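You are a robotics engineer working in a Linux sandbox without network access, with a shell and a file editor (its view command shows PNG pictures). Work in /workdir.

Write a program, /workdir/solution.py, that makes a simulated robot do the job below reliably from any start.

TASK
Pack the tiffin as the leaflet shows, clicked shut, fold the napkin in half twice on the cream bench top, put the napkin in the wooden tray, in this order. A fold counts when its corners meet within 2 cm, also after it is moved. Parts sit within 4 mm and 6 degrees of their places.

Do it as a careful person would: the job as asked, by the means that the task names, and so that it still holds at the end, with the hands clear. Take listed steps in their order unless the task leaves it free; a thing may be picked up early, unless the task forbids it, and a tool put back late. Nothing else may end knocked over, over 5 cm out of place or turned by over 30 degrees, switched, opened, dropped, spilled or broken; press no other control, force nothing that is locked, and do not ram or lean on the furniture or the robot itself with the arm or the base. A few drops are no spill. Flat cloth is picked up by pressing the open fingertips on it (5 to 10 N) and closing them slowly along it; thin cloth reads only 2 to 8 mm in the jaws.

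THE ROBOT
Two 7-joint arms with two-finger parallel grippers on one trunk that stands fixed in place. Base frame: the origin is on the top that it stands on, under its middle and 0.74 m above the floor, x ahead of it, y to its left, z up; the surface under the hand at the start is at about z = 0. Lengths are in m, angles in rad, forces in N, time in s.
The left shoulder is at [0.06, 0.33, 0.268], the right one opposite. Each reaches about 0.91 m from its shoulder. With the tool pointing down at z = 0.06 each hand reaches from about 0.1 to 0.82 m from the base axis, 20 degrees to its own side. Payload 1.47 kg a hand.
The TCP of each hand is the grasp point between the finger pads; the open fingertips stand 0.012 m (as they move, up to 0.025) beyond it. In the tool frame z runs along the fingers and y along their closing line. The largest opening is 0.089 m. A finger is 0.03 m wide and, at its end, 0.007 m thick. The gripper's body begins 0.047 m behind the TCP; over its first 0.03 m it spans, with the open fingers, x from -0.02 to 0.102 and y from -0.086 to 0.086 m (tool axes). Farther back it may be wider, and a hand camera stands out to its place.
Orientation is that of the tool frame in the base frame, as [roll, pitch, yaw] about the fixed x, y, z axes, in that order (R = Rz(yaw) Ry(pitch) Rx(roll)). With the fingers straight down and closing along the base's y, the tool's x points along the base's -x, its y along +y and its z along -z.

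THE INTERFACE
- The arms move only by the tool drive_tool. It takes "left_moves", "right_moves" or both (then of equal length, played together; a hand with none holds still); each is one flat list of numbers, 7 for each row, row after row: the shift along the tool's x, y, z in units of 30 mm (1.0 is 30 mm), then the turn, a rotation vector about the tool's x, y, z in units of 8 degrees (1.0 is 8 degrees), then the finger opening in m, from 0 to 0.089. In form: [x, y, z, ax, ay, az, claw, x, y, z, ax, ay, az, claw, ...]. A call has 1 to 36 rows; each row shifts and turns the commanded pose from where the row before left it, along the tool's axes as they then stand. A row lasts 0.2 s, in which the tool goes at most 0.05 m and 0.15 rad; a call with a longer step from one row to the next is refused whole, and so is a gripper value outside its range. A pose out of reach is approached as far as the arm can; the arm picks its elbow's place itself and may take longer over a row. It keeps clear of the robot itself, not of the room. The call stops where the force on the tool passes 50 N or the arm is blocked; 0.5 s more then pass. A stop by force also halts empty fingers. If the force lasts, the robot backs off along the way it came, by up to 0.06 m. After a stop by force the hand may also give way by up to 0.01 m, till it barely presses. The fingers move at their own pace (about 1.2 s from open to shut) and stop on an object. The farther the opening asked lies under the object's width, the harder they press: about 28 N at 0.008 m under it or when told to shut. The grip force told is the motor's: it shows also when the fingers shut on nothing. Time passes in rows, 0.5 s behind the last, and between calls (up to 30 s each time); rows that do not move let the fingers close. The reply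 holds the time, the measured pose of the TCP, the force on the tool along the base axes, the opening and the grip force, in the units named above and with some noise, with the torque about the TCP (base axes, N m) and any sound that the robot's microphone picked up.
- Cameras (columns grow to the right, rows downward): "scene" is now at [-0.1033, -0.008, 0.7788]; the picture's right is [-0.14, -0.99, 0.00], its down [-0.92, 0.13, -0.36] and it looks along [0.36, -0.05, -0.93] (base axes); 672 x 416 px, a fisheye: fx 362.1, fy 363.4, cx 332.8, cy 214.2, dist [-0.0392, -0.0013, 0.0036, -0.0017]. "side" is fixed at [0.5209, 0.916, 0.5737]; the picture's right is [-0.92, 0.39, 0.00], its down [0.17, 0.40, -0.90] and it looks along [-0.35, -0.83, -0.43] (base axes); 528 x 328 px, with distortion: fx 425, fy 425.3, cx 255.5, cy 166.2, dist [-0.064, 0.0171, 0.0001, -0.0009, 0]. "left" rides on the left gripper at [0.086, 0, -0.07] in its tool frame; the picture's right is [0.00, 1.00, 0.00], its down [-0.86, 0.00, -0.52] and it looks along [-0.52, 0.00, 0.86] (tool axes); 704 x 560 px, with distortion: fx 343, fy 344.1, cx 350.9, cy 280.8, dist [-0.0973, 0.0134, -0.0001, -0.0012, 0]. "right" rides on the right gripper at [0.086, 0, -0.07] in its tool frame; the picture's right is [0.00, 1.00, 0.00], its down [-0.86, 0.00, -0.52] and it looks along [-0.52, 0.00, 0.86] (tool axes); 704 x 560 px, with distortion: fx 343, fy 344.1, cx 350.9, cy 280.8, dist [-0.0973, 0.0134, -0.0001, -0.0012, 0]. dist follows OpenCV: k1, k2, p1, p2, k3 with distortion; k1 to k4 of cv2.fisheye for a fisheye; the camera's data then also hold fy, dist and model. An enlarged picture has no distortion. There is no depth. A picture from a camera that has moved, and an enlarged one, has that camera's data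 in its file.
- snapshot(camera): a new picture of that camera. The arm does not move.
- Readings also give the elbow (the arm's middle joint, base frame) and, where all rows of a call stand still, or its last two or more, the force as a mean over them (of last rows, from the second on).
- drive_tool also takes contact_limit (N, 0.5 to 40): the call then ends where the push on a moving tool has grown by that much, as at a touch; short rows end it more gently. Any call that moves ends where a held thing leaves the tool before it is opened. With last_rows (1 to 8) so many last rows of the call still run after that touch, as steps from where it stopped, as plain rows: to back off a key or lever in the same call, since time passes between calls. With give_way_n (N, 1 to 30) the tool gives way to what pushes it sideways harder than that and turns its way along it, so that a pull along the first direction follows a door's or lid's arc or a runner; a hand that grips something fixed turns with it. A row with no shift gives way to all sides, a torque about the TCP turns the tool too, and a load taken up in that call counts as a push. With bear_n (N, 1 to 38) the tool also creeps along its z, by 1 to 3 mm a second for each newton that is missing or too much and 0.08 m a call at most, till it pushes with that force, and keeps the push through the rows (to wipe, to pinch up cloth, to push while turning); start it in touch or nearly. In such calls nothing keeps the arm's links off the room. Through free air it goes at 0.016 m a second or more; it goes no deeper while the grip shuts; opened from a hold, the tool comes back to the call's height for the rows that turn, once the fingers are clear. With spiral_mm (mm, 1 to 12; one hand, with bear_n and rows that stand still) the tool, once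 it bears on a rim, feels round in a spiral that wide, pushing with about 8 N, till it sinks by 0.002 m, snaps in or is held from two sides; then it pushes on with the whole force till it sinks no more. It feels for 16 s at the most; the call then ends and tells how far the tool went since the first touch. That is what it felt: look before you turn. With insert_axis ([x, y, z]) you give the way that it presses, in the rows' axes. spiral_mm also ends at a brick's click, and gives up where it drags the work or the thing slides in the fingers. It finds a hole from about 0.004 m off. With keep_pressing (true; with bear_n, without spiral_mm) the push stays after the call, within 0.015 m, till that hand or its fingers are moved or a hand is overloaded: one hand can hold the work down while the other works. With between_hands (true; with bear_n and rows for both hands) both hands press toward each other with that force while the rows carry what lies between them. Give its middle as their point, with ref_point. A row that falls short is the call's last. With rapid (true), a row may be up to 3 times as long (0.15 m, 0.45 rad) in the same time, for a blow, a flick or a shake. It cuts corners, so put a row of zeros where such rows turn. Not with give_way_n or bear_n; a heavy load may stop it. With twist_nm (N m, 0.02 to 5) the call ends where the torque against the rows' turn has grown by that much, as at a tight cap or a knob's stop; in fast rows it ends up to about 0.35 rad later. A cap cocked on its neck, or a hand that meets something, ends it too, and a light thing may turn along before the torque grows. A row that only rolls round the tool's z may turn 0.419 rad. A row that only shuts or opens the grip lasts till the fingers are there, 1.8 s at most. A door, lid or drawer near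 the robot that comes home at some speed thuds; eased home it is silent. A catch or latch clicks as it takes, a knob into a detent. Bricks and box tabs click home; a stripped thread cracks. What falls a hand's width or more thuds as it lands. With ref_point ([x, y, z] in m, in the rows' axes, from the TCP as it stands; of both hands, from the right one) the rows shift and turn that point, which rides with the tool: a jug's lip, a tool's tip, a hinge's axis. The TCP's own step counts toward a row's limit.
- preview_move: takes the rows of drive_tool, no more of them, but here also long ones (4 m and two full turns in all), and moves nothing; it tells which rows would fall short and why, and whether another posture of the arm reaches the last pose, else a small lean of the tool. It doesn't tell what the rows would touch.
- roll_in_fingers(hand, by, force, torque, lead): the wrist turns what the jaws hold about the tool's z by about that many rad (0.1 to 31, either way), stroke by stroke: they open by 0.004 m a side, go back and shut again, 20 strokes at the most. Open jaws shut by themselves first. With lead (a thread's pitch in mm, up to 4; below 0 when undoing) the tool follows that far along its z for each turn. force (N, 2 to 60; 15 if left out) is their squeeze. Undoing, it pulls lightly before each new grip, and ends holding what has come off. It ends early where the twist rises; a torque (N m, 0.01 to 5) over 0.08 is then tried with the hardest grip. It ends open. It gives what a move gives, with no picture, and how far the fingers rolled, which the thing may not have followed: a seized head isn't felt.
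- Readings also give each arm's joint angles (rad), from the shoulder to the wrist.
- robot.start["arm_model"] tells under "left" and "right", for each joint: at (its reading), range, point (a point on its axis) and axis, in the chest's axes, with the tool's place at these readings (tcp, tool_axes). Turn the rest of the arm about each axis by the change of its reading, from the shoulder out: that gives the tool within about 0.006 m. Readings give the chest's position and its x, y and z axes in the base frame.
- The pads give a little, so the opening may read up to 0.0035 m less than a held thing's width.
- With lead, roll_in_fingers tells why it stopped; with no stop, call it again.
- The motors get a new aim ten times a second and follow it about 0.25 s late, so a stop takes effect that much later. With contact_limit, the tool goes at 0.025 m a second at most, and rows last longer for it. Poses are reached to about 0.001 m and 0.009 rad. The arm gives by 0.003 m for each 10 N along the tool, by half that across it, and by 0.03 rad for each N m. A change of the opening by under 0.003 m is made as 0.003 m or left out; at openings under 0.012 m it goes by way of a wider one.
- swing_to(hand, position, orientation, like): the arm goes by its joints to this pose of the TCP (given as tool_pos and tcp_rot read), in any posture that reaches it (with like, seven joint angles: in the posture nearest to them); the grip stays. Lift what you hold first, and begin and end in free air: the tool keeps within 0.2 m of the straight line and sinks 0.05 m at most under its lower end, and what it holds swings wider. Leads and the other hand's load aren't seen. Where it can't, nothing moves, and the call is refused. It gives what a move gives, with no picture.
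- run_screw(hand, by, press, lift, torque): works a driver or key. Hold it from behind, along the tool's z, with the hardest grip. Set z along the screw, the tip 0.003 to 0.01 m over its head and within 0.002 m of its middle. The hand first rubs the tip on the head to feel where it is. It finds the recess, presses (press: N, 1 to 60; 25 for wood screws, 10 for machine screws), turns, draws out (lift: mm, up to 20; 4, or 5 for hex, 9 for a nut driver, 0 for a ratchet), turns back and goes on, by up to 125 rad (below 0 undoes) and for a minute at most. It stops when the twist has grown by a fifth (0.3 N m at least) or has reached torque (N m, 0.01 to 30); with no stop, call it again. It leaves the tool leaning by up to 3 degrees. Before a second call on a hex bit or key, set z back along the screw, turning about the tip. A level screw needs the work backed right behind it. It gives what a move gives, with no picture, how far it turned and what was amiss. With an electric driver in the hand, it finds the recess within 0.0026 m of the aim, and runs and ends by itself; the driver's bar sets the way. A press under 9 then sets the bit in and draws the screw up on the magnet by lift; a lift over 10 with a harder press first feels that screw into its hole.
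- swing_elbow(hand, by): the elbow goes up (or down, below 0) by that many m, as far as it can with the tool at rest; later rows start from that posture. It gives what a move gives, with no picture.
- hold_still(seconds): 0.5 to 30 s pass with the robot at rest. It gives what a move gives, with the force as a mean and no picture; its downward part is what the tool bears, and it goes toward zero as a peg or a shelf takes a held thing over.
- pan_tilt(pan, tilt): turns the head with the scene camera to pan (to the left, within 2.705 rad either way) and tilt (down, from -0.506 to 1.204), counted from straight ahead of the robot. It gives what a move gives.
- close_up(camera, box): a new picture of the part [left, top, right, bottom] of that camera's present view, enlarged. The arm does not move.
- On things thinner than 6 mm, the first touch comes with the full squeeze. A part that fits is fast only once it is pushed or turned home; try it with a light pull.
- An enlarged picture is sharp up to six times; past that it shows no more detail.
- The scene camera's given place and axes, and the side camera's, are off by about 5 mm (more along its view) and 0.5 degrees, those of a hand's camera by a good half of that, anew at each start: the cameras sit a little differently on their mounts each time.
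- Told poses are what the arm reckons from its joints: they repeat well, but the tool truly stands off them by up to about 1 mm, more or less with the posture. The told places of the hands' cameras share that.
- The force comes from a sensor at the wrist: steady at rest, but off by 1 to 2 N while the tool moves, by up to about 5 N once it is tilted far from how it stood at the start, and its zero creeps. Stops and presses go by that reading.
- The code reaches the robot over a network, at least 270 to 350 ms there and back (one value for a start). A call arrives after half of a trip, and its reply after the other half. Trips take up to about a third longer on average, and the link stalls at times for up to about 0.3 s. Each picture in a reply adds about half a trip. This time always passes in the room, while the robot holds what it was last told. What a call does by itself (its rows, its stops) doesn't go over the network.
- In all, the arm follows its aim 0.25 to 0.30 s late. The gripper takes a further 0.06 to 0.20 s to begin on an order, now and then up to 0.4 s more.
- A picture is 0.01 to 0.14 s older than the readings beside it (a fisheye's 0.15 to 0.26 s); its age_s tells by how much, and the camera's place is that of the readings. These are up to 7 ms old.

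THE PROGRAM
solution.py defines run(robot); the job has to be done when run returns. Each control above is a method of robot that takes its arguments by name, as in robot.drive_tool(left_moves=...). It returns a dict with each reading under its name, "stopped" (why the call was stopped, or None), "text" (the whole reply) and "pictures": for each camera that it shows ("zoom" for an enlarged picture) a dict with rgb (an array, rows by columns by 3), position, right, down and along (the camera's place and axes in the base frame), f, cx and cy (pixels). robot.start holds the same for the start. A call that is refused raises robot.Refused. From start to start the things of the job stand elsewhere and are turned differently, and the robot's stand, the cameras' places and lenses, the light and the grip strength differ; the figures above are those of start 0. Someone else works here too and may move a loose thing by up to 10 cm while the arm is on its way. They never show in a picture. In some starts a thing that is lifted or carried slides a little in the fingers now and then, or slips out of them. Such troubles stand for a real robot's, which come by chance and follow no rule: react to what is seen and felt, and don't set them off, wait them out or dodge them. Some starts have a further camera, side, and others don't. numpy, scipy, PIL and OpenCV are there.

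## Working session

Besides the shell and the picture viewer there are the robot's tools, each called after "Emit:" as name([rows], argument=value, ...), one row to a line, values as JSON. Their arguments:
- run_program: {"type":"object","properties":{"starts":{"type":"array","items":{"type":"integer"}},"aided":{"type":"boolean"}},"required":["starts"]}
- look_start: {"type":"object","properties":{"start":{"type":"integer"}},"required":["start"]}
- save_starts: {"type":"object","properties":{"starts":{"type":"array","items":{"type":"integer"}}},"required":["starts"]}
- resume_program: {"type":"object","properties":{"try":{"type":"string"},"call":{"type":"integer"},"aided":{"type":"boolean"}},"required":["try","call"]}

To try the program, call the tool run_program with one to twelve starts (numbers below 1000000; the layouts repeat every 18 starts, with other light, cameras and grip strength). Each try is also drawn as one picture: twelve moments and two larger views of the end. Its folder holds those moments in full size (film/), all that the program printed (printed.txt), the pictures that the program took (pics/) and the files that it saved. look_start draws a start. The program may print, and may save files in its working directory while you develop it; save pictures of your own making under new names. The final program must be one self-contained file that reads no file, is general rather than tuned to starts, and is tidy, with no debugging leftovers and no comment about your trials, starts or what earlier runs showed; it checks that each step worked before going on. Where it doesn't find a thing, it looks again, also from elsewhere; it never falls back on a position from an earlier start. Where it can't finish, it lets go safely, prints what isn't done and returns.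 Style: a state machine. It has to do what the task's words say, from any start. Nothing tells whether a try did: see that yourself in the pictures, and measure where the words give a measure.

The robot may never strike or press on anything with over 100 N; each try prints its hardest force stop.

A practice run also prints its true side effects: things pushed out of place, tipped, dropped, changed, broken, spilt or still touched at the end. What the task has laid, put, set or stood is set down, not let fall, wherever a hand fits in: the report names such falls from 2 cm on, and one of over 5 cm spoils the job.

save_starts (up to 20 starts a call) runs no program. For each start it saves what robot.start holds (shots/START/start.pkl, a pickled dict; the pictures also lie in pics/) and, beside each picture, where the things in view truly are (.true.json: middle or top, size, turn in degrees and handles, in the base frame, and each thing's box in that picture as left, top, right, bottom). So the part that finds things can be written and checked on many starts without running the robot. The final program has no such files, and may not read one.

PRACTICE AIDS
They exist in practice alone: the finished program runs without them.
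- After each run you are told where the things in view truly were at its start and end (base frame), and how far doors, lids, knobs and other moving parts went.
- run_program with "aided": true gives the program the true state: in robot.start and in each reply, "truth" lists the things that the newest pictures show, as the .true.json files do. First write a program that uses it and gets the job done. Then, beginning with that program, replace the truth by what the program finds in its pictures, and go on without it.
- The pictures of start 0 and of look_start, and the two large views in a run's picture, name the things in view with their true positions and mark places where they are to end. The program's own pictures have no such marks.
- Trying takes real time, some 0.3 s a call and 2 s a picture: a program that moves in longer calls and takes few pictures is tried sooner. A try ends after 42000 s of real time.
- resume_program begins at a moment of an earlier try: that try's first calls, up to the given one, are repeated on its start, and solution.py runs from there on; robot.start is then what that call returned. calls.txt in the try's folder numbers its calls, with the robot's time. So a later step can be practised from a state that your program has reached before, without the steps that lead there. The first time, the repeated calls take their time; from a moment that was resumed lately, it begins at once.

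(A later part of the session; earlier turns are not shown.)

```bash
cd /workdir && wc -l src/*.py && cat src/10_base.py src/20_see.py
```

```text
  133 src/10_base.py
  275 src/20_see.py
  120 src/25_shapes.py
  412 src/30_move.py
   51 src/35_eyes.py
  119 src/40_find.py
  125 src/45_gingham.py
  248 src/60_napkin.py
 1483 total
"""Packs the tiffin, folds the napkin twice and puts it in the tray.

Every thing is found in the robot's own pictures by fitting a model of its
outline. Arm moves are planned against a model of the robot and of what was
seen. The job is a state machine; each state checks its result before the
next one starts. Lengths are in m, angles in rad, poses are 4 x 4 matrices.
"""
from dataclasses import dataclass
from functools import partial
from itertools import islice, product

import cv2
import numpy as np
from scipy.spatial.transform import Rotation

DEG = np.pi / 180
X, Y, Z = np.eye(3)


class Setback(Exception):
    """A step did not work out and may be tried again."""


class Slipped(Setback):
    """The held thing is no longer in the fingers."""


# ---------------------------------------------------------------- geometry
# These functions take single values or whole arrays of them.

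def norm(vectors):
    return np.sqrt(np.einsum('...i,...i', vectors, vectors))


def unit(vectors):
    return vectors / (norm(vectors)[..., None] + 1e-12)


def vector(x, y, z=0.0):
    return np.stack(np.broadcast_arrays(x, y, z), -1).astype(float)


def towards(yaw):
    return vector(np.cos(yaw), np.sin(yaw))


def heading(direction):
    return np.arctan2(direction[..., 1], direction[..., 0])


def wrap(angle):
    return (angle + np.pi) % (2 * np.pi) - np.pi


def shift(offset):
    offset = np.asarray(offset, float)
    frame = np.tile(np.eye(4), offset.shape[:-1] + (1, 1))
    frame[..., :offset.shape[-1], 3] = offset
    return frame


def turn(axis, angle):
    cross = np.zeros(np.shape(axis)[:-1] + (4, 4))
    cross[..., [2, 0, 1], [1, 2, 0]], cross[..., [1, 2, 0], [2, 0, 1]] = axis, -axis
    angle = np.asarray(angle)[..., None, None]
    return np.eye(4) + np.sin(angle) * cross + (1 - np.cos(angle)) * (cross @ cross)


def spin(rotation_vector):
    return turn(unit(rotation_vector), norm(rotation_vector))


def spin_of(frame):
    return Rotation.from_matrix(frame[..., :3, :3].reshape(-1, 3, 3)).as_rotvec().reshape(frame.shape[:-2] + (3,))


def pose(position, axes):
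    frame = shift(position)
    frame[:3, :3] = axes
    return frame


def upright(position, yaw):
    return shift(position) @ turn(Z, yaw)


def place_of(frame):
    return frame[..., :3, 3].copy()


def yaw_of(frame):
    return heading(frame[..., :3, 0])


def turn_of(frame):
    return shift(-place_of(frame)) @ frame


def inverse(frame):
    return turn_of(frame).swapaxes(-1, -2) @ shift(-place_of(frame))


def apply(frame, points):
    points = np.asarray(points, float) @ frame[..., :3, :3].swapaxes(-1, -2)
    return points + (place_of(frame)[..., None, :] if points.ndim == frame.ndim else place_of(frame))


def raised(frame, height):
    return shift(vector(0, 0, height)) @ frame


def apart(first, second):
    return norm(place_of(first) - place_of(second))


def blend(first, last, share):
    step = inverse(first) @ last
    return first @ shift(share * place_of(step)) @ spin(share * spin_of(step))


def pointing(yaw, pitch=0.0):
    """Fingers down, camera on the yaw side; with pitch the fingers lean to that side."""
    return turn(Z, yaw) @ turn(X, np.pi) @ turn(Y, pitch)


def finger_length(width):
    """How far the fingertips stand beyond the TCP at this opening."""
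    return 0.0255 - 2.6 * (width - 0.018) ** 2


def by_tips(frame, width):
    """The tool pose that has the middle of its fingertips in this frame."""
    return frame @ shift(vector(0, 0, -finger_length(width)))

# ------------------------------------------------------------------ seeing

class View:
    """A picture, its camera, and the parts of the robot that may be in the way."""

    def __init__(self, picture, carrier, mount, cover, load):
        self.picture, self.rgb = picture, np.asarray(picture['rgb'], np.uint8)
        axes = np.array([picture[key] for key in ('right', 'down', 'along')]).T
        self.carrier, self.told = carrier, inverse(carrier) @ pose(picture['position'], axes)
        self.remount(mount)
        self.cover, self.load = cover[norm(cover[:, :3] - self.eye) > cover[:, 3] + 0.012], load
        self.tones = cv2.GaussianBlur(np.log(self.rgb.astype(np.float32) + 20), (0, 0), 0.9)
        self.grain = 0.003 + 3 * np.median(norm(self.tones[1:, :] - self.tones[:-1, :]))
        self.edges = edge_field(self.tones, self.grain)

    def remount(self, mount):
        """Shifts and turns the camera on its carrier."""
        self.camera = self.carrier @ nudged(self.told, mount)
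        self.eye = place_of(self.camera)

    def project(self, points):
        lens, local = self.picture, (points - self.eye) @ self.camera[:3, :3]
        x, y, depth = local[..., 0], local[..., 1], np.maximum(local[..., 2], 1e-3)
        if lens.get('model') == 'fisheye':
            away = np.hypot(x, y) + 1e-12
            angle = np.arctan2(away, depth)
            gain = angle * np.polyval([*lens['dist'][::-1], 1], angle ** 2) / away
            x, y = x * gain, y * gain
        else:
            k1, k2, p1, p2, k3 = lens.get('dist', np.zeros(5))
            x, y = np.clip(x / depth, -9, 9), np.clip(y / depth, -9, 9)
            square = x * x + y * y
            gain = np.polyval([k3, k2, k1, 1], np.minimum(square, 3))
            x, y = (x * gain + 2 * p1 * x * y + p2 * (square + 2 * x * x),
                    y * gain + 2 * p2 * x * y + p1 * (square + 2 * y * y))
        return np.stack([lens['cx'] + lens['f'] * x, lens['cy'] + lens.get('fy', lens['f']) * y], -1)

    def scale(self, point):
        """Pixels for a metre at this point."""
        return self.picture['f'] / max((point - self.eye) @ self.camera[:3, 2], 0.03)

    def inside(self, pixels):
        return ((pixels > 3) & (pixels < np.array(self.rgb.shape[1::-1]) - 4)).all(-1)

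    def sees(self, points, held=False):
        balls = self.cover if held else np.vstack([self.cover, self.load])
        rays, centres = points - self.eye, balls[:, :3] - self.eye
        lengths = norm(rays)[:, None]
        along = rays @ centres.T / lengths
        nearest = np.clip(along, 0, lengths)
        aside = norm(centres) ** 2 - 2 * nearest * along + nearest ** 2
        return (aside > (balls[:, 3] + 0.002) ** 2).all(1) & self.inside(self.project(points))

    def colours(self, points):
        return sample(self.rgb, self.project(points)).astype(float)

    def flattened(self, grid):
        """The picture redrawn on a grid of points, and where it really shows them."""
        coarse = grid[::4, ::4]
        seen = self.sees(coarse.reshape(-1, 3)).reshape(coarse.shape[:2]).astype(np.uint8)
        seen = cv2.resize(cv2.erode(seen, None), grid.shape[1::-1], interpolation=cv2.INTER_NEAREST)
        return self.colours(grid).astype(np.float32), seen > 0


def nudged(frame, change):
    return shift(place_of(frame) + change[:3]) @ spin(change[3:]) @ turn_of(frame)


def sample(image, pixels):
    flat = np.asarray(pixels, np.float32).reshape(-1, 2)
    padded = np.resize(flat, (len(flat) // 1024 + 1, 1024, 2))
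    values = cv2.remap(image, padded, None, cv2.INTER_LINEAR, borderMode=cv2.BORDER_REPLICATE)
    return values.reshape(-1, *image.shape[2:])[:len(flat)].reshape(*pixels.shape[:-1], *image.shape[2:])


def edge_field(tones, grain):
    """Cosine and sine of twice each pixel's edge direction, fading where the edge is within the grain."""
    dx, dy = (cv2.Sobel(tones, cv2.CV_32F, *order) / 8 for order in ((1, 0), (0, 1)))
    xx, yy, xy = (dx * dx).sum(2), (dy * dy).sum(2), (dx * dy).sum(2)
    return np.dstack([xx - yy, 2 * xy]) / (xx + yy + np.float32(grain) ** 2)[..., None]


def level_grid(low, high, height, pitch):
    x, y = np.meshgrid(np.arange(low[0], high[0], pitch), np.arange(low[1], high[1], pitch))
    return np.dstack([x, y, np.full_like(x, height)])


def peaks(scores, count, spacing):
    """Row and column of the highest local maxima."""
    scores = scores.astype(np.float32)
    rows, columns = np.nonzero(scores == cv2.dilate(scores, np.ones((2 * spacing + 1,) * 2, np.uint8)))
    return [(rows[i], columns[i]) for i in np.argsort(-scores[rows, columns])[:count]]


def find_circles(view, low, high, height, radii, count):
    """Likely middles of level, concentric circles."""
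    pitch = 0.00125
    grid = level_grid(low, high, height, pitch)
    image, seen = view.flattened(grid)
    field = edge_field(cv2.GaussianBlur(np.log(image + 20), (0, 0), 1.0), view.grain) * seen[..., None]
    reach = int(max(radii) / pitch) + 3
    y, x = np.mgrid[-reach:reach + 1, -reach:reach + 1] * pitch
    band = sum(np.exp(-0.5 * ((np.hypot(x, y) - radius) / pitch) ** 2) for radius in radii)
    twice = 2 * np.arctan2(y, x)
    scores = sum(cv2.filter2D(field[..., i], -1, band * wave(twice) / band.sum(), borderType=cv2.BORDER_CONSTANT)
                 for i, wave in enumerate((np.cos, np.sin)))
    return [grid[peak] for peak in peaks(scores, count, 6)]


def find_pattern(values, grid, pattern, reach, yaws, count=1):
    """Poses on the grid at which the values look most like pattern(x, y), with their scores."""
    pitch = grid[0, 1, 0] - grid[0, 0, 0]
    y, x = np.mgrid[-int(reach / pitch):int(reach / pitch) + 1, -int(reach / pitch):int(reach / pitch) + 1] * pitch
    scores = []
    for yaw in yaws:
        kernel = pattern(x * np.cos(yaw) + y * np.sin(yaw), y * np.cos(yaw) - x * np.sin(yaw)).astype(np.float32)
        kernel /= np.where(kernel > 0, kernel[kernel > 0].sum(), 1e-9 - kernel[kernel < 0].sum())
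        scores.append(cv2.filter2D(values.astype(np.float32), -1, kernel, borderType=cv2.BORDER_CONSTANT))
    best, which = np.max(scores, 0), np.argmax(scores, 0)
    return [(best[peak], upright(grid[peak], yaws[which[peak]])) for peak in peaks(best, count, 5)]


# Outlines are rows of a point, the line's direction there and a weight. A shape
# is a function that gives the outline as seen from an eye, in the thing's own frame.

def lines(points, directions, weights=1.0):
    points = np.asarray(points, float)
    return np.c_[points, unit(np.broadcast_to(directions, points.shape)), np.broadcast_to(weights, len(points))]


def circle(radius, centre, weight=1.0):
    count = int(np.clip(radius / 0.0007, 10, 64))
    outward = towards(np.arange(count) * 2 * np.pi / count)
    return lines(centre + radius * outward, np.cross(Z, outward), weight)


def polygon(corners, count, weight=1.0):
    corners, shares = np.array(corners, float), (np.arange(count)[:, None] + 0.5) / count
    return np.vstack([lines(a + shares * (b - a), b - a, weight) for a, b in zip(corners, np.roll(corners, -1, 0))])


def rectangle(centre, half_x, half_y, count, weight=1.0):
    return polygon(centre + np.array([[1, 1, 0], [-1, 1, 0], [-1, -1, 0], [1, -1, 0]]) * [half_x, half_y, 0],
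                   count, weight)


def rod(eye, path, radius):
    along = unit(np.gradient(path, axis=0))
    aside = unit(np.cross(along, eye - path))
    return np.vstack([lines(path + side * radius * aside, along) for side in (1, -1)])


def block(eye, centre, half):
    """The outer contour of a box."""
    faces, found = eye - centre, []
    for a, one, two in product(range(3), (1, -1), (1, -1)):
        b, c = (a + 1) % 3, (a + 2) % 3
        count = max(3, int(half[a] / 0.003))
        points = np.zeros((count, 3))
        points[:, a], points[:, b], points[:, c] = (np.arange(count) + 0.5) / count * 2 - 1, one, two
        if (one * faces[b] > half[b]) != (two * faces[c] > half[c]):
            found.append(lines(centre + points * half, np.eye(3)[a]))
    return np.vstack(found)


def can(eye, radius, foot, height, near_top=1.0):
    """An upright cylinder: its top edge, the near half of its bottom edge, and its flanks."""
    top, bottom = circle(radius, foot + height * Z), circle(radius, foot, 0.6)
    near = ((top[:, :2] - foot[:2]) * (eye[:2] - top[:, :2])).sum(1) > 0
    top[near, 6] = near_top
    away = norm(eye[:2] - foot[:2])
    spread = np.arccos(min(1.0, radius / (away + 1e-9)))
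    heights = np.arange(0.004, height - 0.002, 0.005)[:, None] * Z
    flanks = [lines(foot + radius * towards(heading(eye - foot) + side * spread) + heights, Z,
                    np.clip(away / radius - 1.3, 0, 1)) for side in (1, -1)]
    return np.vstack([top, bottom[near], *flanks])


def unscreened(eye, outline, radius, foot, height):
    """The outline without what an upright cylinder hides."""
    start, ray = outline[:, :3] - foot, eye - outline[:, :3]
    limit = (height - start[:, 2]) / np.where(ray[:, 2] > 1e-6, ray[:, 2], 1e-6)
    share = np.clip(-(start[:, :2] * ray[:, :2]).sum(1) / (norm(ray[:, :2]) ** 2 + 1e-12), 0, np.maximum(limit, 0))
    return outline[(limit < 0) | (norm(start[:, :2] + share[:, None] * ray[:, :2]) > radius)]


@dataclass
class Sighting:
    """A shape at a pose; spread tells how far each of its shifts and turns may be off."""
    shape: object
    pose: np.ndarray
    spread: tuple = (0.005, 0.005, 0.0005, 0.002, 0.002, 0.05)
    held: bool = False

    def outline(self, view):
        """Points in the base frame, the picture's directions across the lines there, and weights."""
        own = self.shape(apply(inverse(self.pose), view.eye))
        points, along = apply(self.pose, own[:, :3]), own[:, 3:6] @ self.pose[:3, :3].T
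        keep = view.sees(points, self.held) & (own[:, 6] > 0)
        points, along = points[keep], along[keep]
        across = unit(view.project(points + 1e-4 * along) - view.project(points))[:, ::-1] * [1, -1]
        return points, across, own[keep, 6], own[:, 6].sum()

    def scores(self, views, shifts, slack=0.0):
        """How well the outline lies on edges of the pictures, up to 1, for each shift."""
        total, count = np.zeros(len(shifts)), 1e-9
        for view in views:
            points, across, weights, whole = self.outline(view)
            if len(points):
                blur = slack * view.scale(points.mean(0))
                edges = cv2.GaussianBlur(view.edges, (0, 0), blur) if blur > 0.5 else view.edges
                twice = np.c_[across[:, 0] ** 2 - across[:, 1] ** 2, 2 * across[:, 0] * across[:, 1]]
                total += (sample(edges, view.project(points + shifts[:, None])) * twice).sum(2) @ weights
                count += weights.sum()
        return total / max(count, 0.5 * whole)

    def score(self, views):
        return self.scores(views, np.zeros((1, 3)))[0]

    def scan(self, views, reach, step=0.0012):
        """Shifts the sighting level, to where its outline fits best."""
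        shifts = level_grid((-reach, -reach), (reach + 1e-6, reach + 1e-6), 0, step).reshape(-1, 3)
        scores = self.scores(views, shifts, step / 2)
        self.pose = shift(shifts[scores.argmax()]) @ self.pose
        return scores.max()


def edges_near(view, pixels, across, reach):
    """For each pixel, how far across its line the likeliest edge lies, and how distinct that is."""
    step = max(0.5, reach / 10)
    offsets = np.arange(-reach - 2 * step, reach + 2.01 * step, step)
    profile = np.mean([sample(view.tones, (pixels + aside * across[:, ::-1] * [1, -1])[:, None]
                              + offsets[:, None] * across[:, None]) for aside in (-2, 0, 2)], axis=0)
    slope = norm(profile[:, 2:] - profile[:, :-2]) / (2 * step)
    before, at, after = slope[:, :-2], slope[:, 1:-1], slope[:, 2:]
    merit = np.minimum(at, 6 * view.grain) * np.exp(-(offsets[2:-2] / reach) ** 2) * (at >= before) * (at > after)
    best = np.arange(len(pixels)), merit.argmax(1)
    fine = 0.5 * (before[best] - after[best]) / (before[best] - 2 * at[best] + after[best] - 1e-9)
    return (offsets[2:-2][best[1]] + step * np.clip(fine, -1, 1),
            np.clip(at[best] / view.grain - 0.4, 0, 1) * (merit[best] > 0))


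def fit(views, sightings, reach=0.003, mount=None):
    """Moves the sightings onto the edges of the pictures. Given a mount, that is fitted too and returned."""
    spreads = np.concatenate([sighting.spread for sighting in sightings] + [[0.003] * 3 + [0.005] * 3])
    moved = np.zeros(len(spreads))
    for share in (1, 1, 0.6, 0.6, 0.35, 0.35, 0.2, 0.2, 0.2):
        normal, right = np.diag(spreads ** -2.0), -moved / spreads ** 2
        for view, (i, sighting) in product(views, enumerate(sightings)):
            points, across, weights, _ = sighting.outline(view)
            if len(points) < 4:
                continue
            pixels, scale = view.project(points), view.scale(points.mean(0))
            window = max(2.0, share * reach * scale)
            misses, clarity = edges_near(view, pixels, across, window)
            weights = weights * clarity / (1 + (2.5 * misses / window) ** 2) / (0.5 + 0.0005 * scale) ** 2
            pull = np.array([((view.project(points + 1e-5 * axis) - pixels) * across).sum(1) / 1e-5
                             for axis in (X, Y, Z)]).T
            jacobian = np.zeros((len(points), len(spreads)))
            jacobian[:, 6 * i:6 * i + 6] = np.c_[pull, np.cross(points - sighting.pose[:3, 3], pull)]
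            if mount is not None:
                axes = view.carrier[:3, :3]
                jacobian[:, -6:] = -np.c_[pull @ axes, np.cross(points - view.eye, pull) @ axes]
            normal += jacobian.T * weights @ jacobian
            right += jacobian.T @ (weights * misses)
        step = np.linalg.solve(normal, right)
        moved += step
        for sighting, change in zip(sightings, step.reshape(-1, 6)):
            sighting.pose = nudged(sighting.pose, change)
        if mount is not None:
            mount = mount + step[-6:]
            for view in views:
                view.remount(mount)
    return mount
```

```bash
cd /workdir && cat src/25_shapes.py src/40_find.py src/35_eyes.py
```

```text
# ------------------------------------------------------ the things' shapes

LEAFLET_HALF, LEAFLET_LENGTH, LEAFLET_LEAN, LEAFLET_TOP = 0.21, 0.3, 30 * DEG, 0.266
TRAY_HALF, TRAY_WALL, TRAY_TOP, TRAY_FLOOR = 0.113, 0.008, 0.022, 0.005
BOARD_HALF, BOARD_TOP = np.array([0.17, 0.125]), 0.009
POSTS, POST_RADIUS, POST_SHOULDER, POST_TOP = vector([0.0507, -0.0507], 0), 0.0048, 0.142, 0.153
SALT_RING, SLOT, SLOT_TOP = vector(0, -0.0785), vector(0.0744, 0), 0.035
TIN_RADIUS, TIN_PITCH = 0.0435, 0.036
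BAR_HALF, LOOP_HALF, LOOP_TOP, LOOP_RADIUS = np.array([0.061, 0.009, 0.0058]), 0.035, 0.036, 0.0044
LYING = shift(0.01 * Z) @ turn(X, 99 * DEG)
BOWL, BOWL_SIZE, HOLDER_FLOOR, HOLDER_TOP = 0.093 * Z, np.array([0.0104, 0.0135, 0.0135]), 0.013, 0.045

# Hue (middle and spread, degrees), then the ranges of saturation and brightness, beside the bench's white.
COLOURS = {'yellow': (42, 14, 0.45, 1, 0.1, 9), 'green': (110, 54, 0.25, 1, 0.05, 9), 'red': (5, 24, 0.45, 1, 0.1, 9),
           'blue': (218, 24, 0.22, 1, 0.05, 9), 'orange': (22, 12, 0.3, 1, 0.3, 9), 'pale': (0, 180, 0, 0.22, 0.3, 9),
           'black': (0, 180, 0, 1, 0, 0.4), 'board': (50, 8, 0.28, 0.75, 0.4, 9), 'wood': (31, 9, 0.33, 0.72, 0.25, 9)}


def has_colour(colours, white, name):
    hue, spread, dull, vivid, dark, bright = COLOURS[name]
    hsv = cv2.cvtColor((colours / white).astype(np.float32).reshape(-1, 1, 3), cv2.COLOR_RGB2HSV)
    h, s, v = np.moveaxis(hsv.reshape(colours.shape), -1, 0)
    return (abs(wrap((h - hue) * DEG)) <= spread * DEG) & (s >= dull) & (s <= vivid) & (v >= dark) & (v <= bright)


@dataclass
class Part:
    """A round part: its size and colours, where its foot belongs in the carrier, and how it is held."""
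    name: str
    radius: float
    height: float
    wall: str
    top: str
    seat: np.ndarray
    hold: np.ndarray  # the middle of the fingertips, from the foot
    width: float      # what the jaws read on it
    room: float       # how much wider they open to take it

    def shape(self, eye):
        if self.name != 'cover':
            return can(eye, self.radius, 0.002 * Z, self.height - 0.002)
        return np.vstack([circle(self.radius, 0.006 * Z), can(eye, self.width / 2, 0.02 * Z, 0.006)])

    def patches(self, eye):
        """Points that should show its wall's colour, and points that should show its top's."""
        around = towards(heading(eye) + np.linspace(-0.6, 0.6, 7))
        shows_wall = self.wall != self.top and norm(eye[:2]) - self.radius > 0.2 * eye[2]
        wall = np.vstack([self.radius * around + share * self.height * Z for share in (0.4, 0.65)])
        top = self.height * Z + self.radius * np.vstack([share * around for share in (0.2, 0.5)])
        return (wall[:len(wall) * shows_wall], self.wall), (top, self.top)


def tin(colour, top, level):
    return Part(colour + ' tin', TIN_RADIUS, 0.04, colour, top, (0.005 + level * TIN_PITCH) * Z,
                vector(0, 0.0405, 0.025), 0.006, 0.016)


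PARTS = [tin('yellow', 'yellow', 0), tin('green', 'pale', 1), tin('red', 'pale', 2),
         Part('salt pot', 0.018, 0.036, 'blue', 'pale', SALT_RING + 0.004 * Z, 0.02 * Z, 0.036, 0.018),
         Part('pickle pot', 0.018, 0.025, 'pale', 'red', 0.081 * Z, 0.011 * Z, 0.0345, 0.018),
         Part('salt lid', 0.021, 0.013, 'blue', 'blue', SALT_RING + 0.031 * Z, 0.003 * Z, 0.0416, 0.018),
         Part('pickle lid', 0.021, 0.013, 'orange', 'orange', 0.097 * Z, 0.003 * Z, 0.0416, 0.018),
         Part('cover', 0.043, 0.026, 'pale', 'pale', 0.113 * Z, 0.016 * Z, 0.0192, 0.02)]


def leaflet_shape(eye):
    """The sheet's edges and its printed frame; the origin is the middle of its foot, x runs behind it."""
    up = vector(np.sin(LEAFLET_LEAN), 0, np.cos(LEAFLET_LEAN))
    rows = [lines(np.outer(np.linspace(-0.2, 0.2, 30), Y) + rise * up, Y) for rise in (0, 0.097, 0.1845, 0.2715, 0.3)]
    columns = [lines(np.outer(np.linspace(low, 0.27, 20), up) + aside * Y, up)
               for aside, low in ((-0.21, 0.01), (-0.101, 0.1), (0, 0.1), (0.101, 0.01), (0.21, 0.01))]
    return np.vstack(rows + columns) + [0, 0, 0.004, 0, 0, 0, 0]


def straight_sides(half_x, half_y, height):
    outline = rectangle(height * Z, half_x, half_y, 40)
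    return outline[(abs(outline[:, 0]) < half_x - 0.02) | (abs(outline[:, 1]) < half_y - 0.02)]


def board_shape(eye):
    return straight_sides(*BOARD_HALF, BOARD_TOP)


def tray_shape(eye):
    return straight_sides(TRAY_HALF, TRAY_HALF, TRAY_TOP)


def carrier_shape(eye, stack=0.0):
    """The carrier, with tins up to this height."""
    found = [circle(0.058, 0.004 * Z), circle(0.023, SALT_RING + 0.011 * Z), rectangle(SLOT + SLOT_TOP * Z, 0.0055, 0.011, 5)]
    for post in POSTS:
        found += [rod(eye, post + np.outer(np.linspace(0.015, POST_SHOULDER - 0.003, 25), Z), POST_RADIUS)]
    if stack:
        return np.vstack([unscreened(eye, np.vstack(found), TIN_RADIUS, 0 * Z, stack),
                          can(eye, TIN_RADIUS, 0.008 * Z, stack - 0.008)])
    return np.vstack(found + [circle(0.045, 0.007 * Z), circle(0.0405, 0.007 * Z), circle(0.0194, SALT_RING + 0.011 * Z)])


def handle_shape(eye):
    """The origin lies in the middle of the bar's underside; x runs along the bar and z into the loop."""
    bend = [(LOOP_HALF - 0.01 + 0.01 * np.cos(a), LOOP_TOP - 0.01 + 0.01 * np.sin(a)) for a in np.linspace(0, np.pi / 2, 5)]
    half = np.array([(LOOP_HALF, 0.018), (LOOP_HALF, 0.022), *bend, *((x, LOOP_TOP) for x in (0.02, 0.014, 0.008, 0.003))])
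    x, z = np.vstack([half, half[::-1] * [-1, 1]]).T
    return np.vstack([block(eye, BAR_HALF[2] * Z, BAR_HALF), rod(eye, vector(x, 0, z), LOOP_RADIUS)])


def spoon_shape(eye):
    """The origin is the end of the stem; z runs to the bowl and x into its dome."""
    rise, angles = np.linspace(0.036, 0.078, 15), np.linspace(0, 2 * np.pi, 33)
    ray = unit((eye - BOWL) / BOWL_SIZE)
    aside = unit(np.cross(ray, Z))
    contour = BOWL_SIZE * (np.outer(np.cos(angles), aside) + np.outer(np.sin(angles), np.cross(ray, aside)))
    dome = lines(BOWL + contour, np.gradient(contour, axis=0))[contour[:, 0] > 0]
    rim = BOWL_SIZE * vector(0, np.cos(angles), np.sin(angles))
    rim = lines(BOWL + rim, np.gradient(rim, axis=0))[(eye[0] < 0) | (rim @ ray > 0)]
    stem = [lines(vector(-0.0011 * side * np.sign(eye[0] * eye[1]), side * (0.0065 - 0.019 * rise), rise), Z)
            for side in (1, -1)]
    return np.vstack([dome, rim, *stem])


# ---------------------------------------------------------- finding things

BENCH = vector(0.02, -0.75), vector(0.7, 0.75)


def best_fit(views, guesses, reach, merit=lambda sighting: 0.0, step=0.0012, keep=4):
    """Slides each guess to where it fits, refines the likeliest, and gives the best with its merit."""
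    merits = np.array([guess.scan(views, reach, step) + merit(guess) for guess in guesses])
    likely = [guesses[i] for i in np.argsort(-merits)[:keep]]
    for guess in likely:
        fit(views, [guess], 2.5 * step)
    return max(((guess, guess.score(views) + merit(guess)) for guess in likely), key=lambda found: found[1],
               default=(None, 0.0))


def colour_map(view, name, low, high, height, pitch):
    """A grid, and on it 1 where the picture has this colour, 0 where not and 0.4 where it shows nothing."""
    grid = level_grid(low, high, height, pitch)
    image, seen = view.flattened(grid)
    return np.where(seen, has_colour(image, view.white, name), 0.4), grid


def find_slab(views, shape, colour, half, height):
    """The board or the tray: a rectangle of one colour."""
    def pattern(x, y):
        beyond = np.maximum(abs(x) - half[0], abs(y) - half[1])
        return np.where(beyond < 0, 1.0, -1.0) * (abs(beyond) < 0.03)

    def share(sighting):
        points = apply(sighting.pose, level_grid(-np.array(half), half, height, 0.01).reshape(-1, 3))
        return colour_share(views, [(points, colour)])

    guesses = [Sighting(shape, raised(frame, -height)) for view in views
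               for _, frame in find_pattern(*colour_map(view, colour, *BENCH, height, 0.005), pattern, 0.26,
                                            np.arange(-90, 90, 4) * DEG)]
    return best_fit(views, guesses, 0.012, share, 0.003)


def find_leaflet(views):
    guesses = []
    for view, yaw in product(views, np.arange(-24, 25, 4) * DEG):
        guesses.append(Sighting(leaflet_shape, upright((0.5, 0), yaw)))
        shifts = level_grid((-0.14, -0.4), (0.14, 0.4), 0, 0.006).reshape(-1, 3)
        guesses[-1].pose = shift(shifts[guesses[-1].scores([view], shifts, 0.003).argmax()]) @ guesses[-1].pose
    return best_fit(views, guesses, 0.009, step=0.003)


def colour_share(views, patches):
    """The share of the patches' points that show their colour."""
    shares = []
    for points, colour in patches:
        hits = [has_colour(view.colours(points), view.white, colour)[view.sees(points)] for view in views if len(points)]
        shares += [np.concatenate(hits).mean()] if sum(map(len, hits)) else []
    return np.mean(shares or 0.0)


def find_carrier(views, room, stack, low, high):
    shape = partial(carrier_shape, stack=stack)
    rings = (stack, [TIN_RADIUS]) if stack else (0.006, [0.058, 0.045, 0.0405])
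    middles = distinct([middle for view in views for middle in find_circles(view, low, high, *rings, 40)
                        if stack or room.free_top(middle, list(room.tubes)[1:]) > 0.02])
    guesses = [Sighting(shape, upright(room.on_ground(middle), yaw))
               for middle, yaw in product(middles[:10], np.arange(0, 360, 10) * DEG)]
    return best_fit(views, guesses, 0.006, step=0.002)


def distinct(points):
    return [point for i, point in enumerate(points) if all(norm(point - other) > 0.008 for other in points[:i])]


def part_colours(views, part, sighting):
    shares = [colour_share([view], [(apply(sighting.pose, points), colour)
                                    for points, colour in part.patches(apply(inverse(sighting.pose), view.eye))])
              for view in views if view.sees(place_of(sighting.pose)[None] + part.height * Z)[0]]
    return np.mean(shares or 0.0)


def find_part(views, room, part, low, high):
    rim = BOARD_TOP / 2 + (0.006 if part.name == 'cover' else part.height)
    middles = distinct([middle for view in views for middle in find_circles(view, low, high, rim, [part.radius], 7)])
    guesses = [Sighting(part.shape, shift(room.on_ground(middle))) for middle in middles
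               if room.free_of(middle, 'carrier') > part.radius / 2]
    return best_fit(views, guesses, 0.007, partial(part_colours, views, part))


def find_handle(views, room, low, high):
    """The handle, lying or standing, also with one end on the board."""
    def pattern(x, y):
        beyond = np.maximum(abs(x) - BAR_HALF[0], abs(y) - 0.007)
        return np.where(beyond < 0, 1.0, -1.0) * ((beyond < 0) | (beyond > 0.012))

    def blackness(sighting):
        along = np.outer(np.linspace(-1, 1, 12), X)
        points = np.vstack([0.055 * along + BAR_HALF[2] * Z, 0.024 * along + LOOP_TOP * Z])
        return colour_share(views, [(apply(sighting.pose, points), 'black')])

    guesses = []
    for view in views:
        for _, bar in find_pattern(*colour_map(view, 'black', low, high, 0.014, 0.002), pattern, 0.085,
                                   np.arange(0, 180, 5) * DEG, 2):
            for frame, posture in product((bar, bar @ turn(Z, np.pi)), (LYING, np.eye(4))):
                ends = np.array([room.on_ground(apply(frame, end * BAR_HALF[0] * X)) for end in (-1, 1)])
                slope = turn(Y, (ends[0, 2] - ends[1, 2]) / (2 * BAR_HALF[0]))
                guesses.append(Sighting(handle_shape, upright(ends.mean(0), yaw_of(frame)) @ slope @ posture,
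                                        (0.005, 0.005, 0.002, 0.06, 0.06, 0.05)))
    return best_fit(views, guesses, 0.016, blackness, 0.0016)


def find_spoon(views, room):
    """The spoon, upright in the holder on the board."""
    shifts = apply(turn_of(room.board), level_grid(-BOARD_HALF, BOARD_HALF, 0, 0.002).reshape(-1, 3))
    guesses = []
    for yaw in np.arange(0, 360, 30) * DEG:
        probe = Sighting(spoon_shape, room.board @ upright(HOLDER_FLOOR * Z, yaw))
        guesses += [Sighting(spoon_shape, shift(shifts[i]) @ probe.pose, (0.005, 0.005, 0.001, 0.02, 0.02, 0.2))
                    for i in np.argsort(-probe.scores(views, shifts, 0.001))[:3]]
    return best_fit(views, guesses, 0.004, step=0.001)

def bench_colour(view):
    """The colour of the brighter, nearly colourless half of the picture."""
    colours = view.rgb[::4, ::4].reshape(-1, 3).astype(float)
    colours = colours[colours.min(1) > 0.6 * colours.max(1)]
    return np.median(colours[colours.sum(1) >= np.median(colours.sum(1))], axis=0)


class Eyes:
    """Takes pictures, and knows how each camera sits on its mount and tints what it sees."""

    def __init__(self, mover):
        self.mover = mover
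        self.mounts = {name: np.zeros(6) for name in ('left', 'right', 'scene')}
        self.whites = {}
        self.plain = {name: self.view(name, mover.robot.start['pictures'][name]) for name in ('left', 'right')}

    def carrier(self, camera):
        return {'left': self.mover.left.pose, 'right': self.mover.right.pose, 'scene': np.eye(4)}[camera]

    def view(self, camera, picture):
        arms = self.mover.left, self.mover.right
        cover = [MAST[:3]] + [arm.body()[:-len(arm.load) or None] for arm in arms]
        load = np.vstack([moved_balls(arm.pose, arm.load) for arm in arms])
        view = View(picture, self.carrier(camera), self.mounts[camera], np.vstack(cover), load)
        view.white = self.whites.setdefault(camera, bench_colour(view))
        return view

    def look(self, camera):
        self.plain[camera] = self.view(camera, self.mover.call('snapshot', camera=camera)['pictures'][camera])
        return self.plain[camera]

    def close_up(self, camera, point, radius):
        """An enlarged picture of the ball around this point."""
        plain = self.plain[camera]
        point = apply(plain.carrier @ inverse(self.carrier(camera)), point)
        size = np.array(plain.rgb.shape[1::-1])
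        half = np.clip(radius * plain.scale(point), 45, size.min() / 2 - 1)
        middle = np.clip(plain.project(point), half, size - half)
        box = [int(value) for value in (*(middle - half), *(middle + half))]
        return self.view(camera, self.mover.call('close_up', camera=camera, box=box)['pictures']['zoom'])

    def look_at(self, arm, point, radius, distance=0.3, lean=10 * DEG, yaw=None):
        """Brings the hand's camera over the point and takes an enlarged picture."""
        yaw = yaw_of(arm.pose) if yaw is None else yaw
        farther, aside = choices((0, 0.06), np.arange(-180, 180, 20) * DEG)
        goals = viewing(point, yaw + aside, distance + farther, lean)
        gaps, postures = self.mover.plan(arm, [goals], arm.opening)
        best = best_of(gaps, np.minimum(gaps, 0.02) - 0.01 * abs(aside) - 0.2 * farther, 'the camera cannot get there')
        self.mover.travel(arm, goals[best], postures[best])
        return self.close_up(arm.name, point, radius)
```

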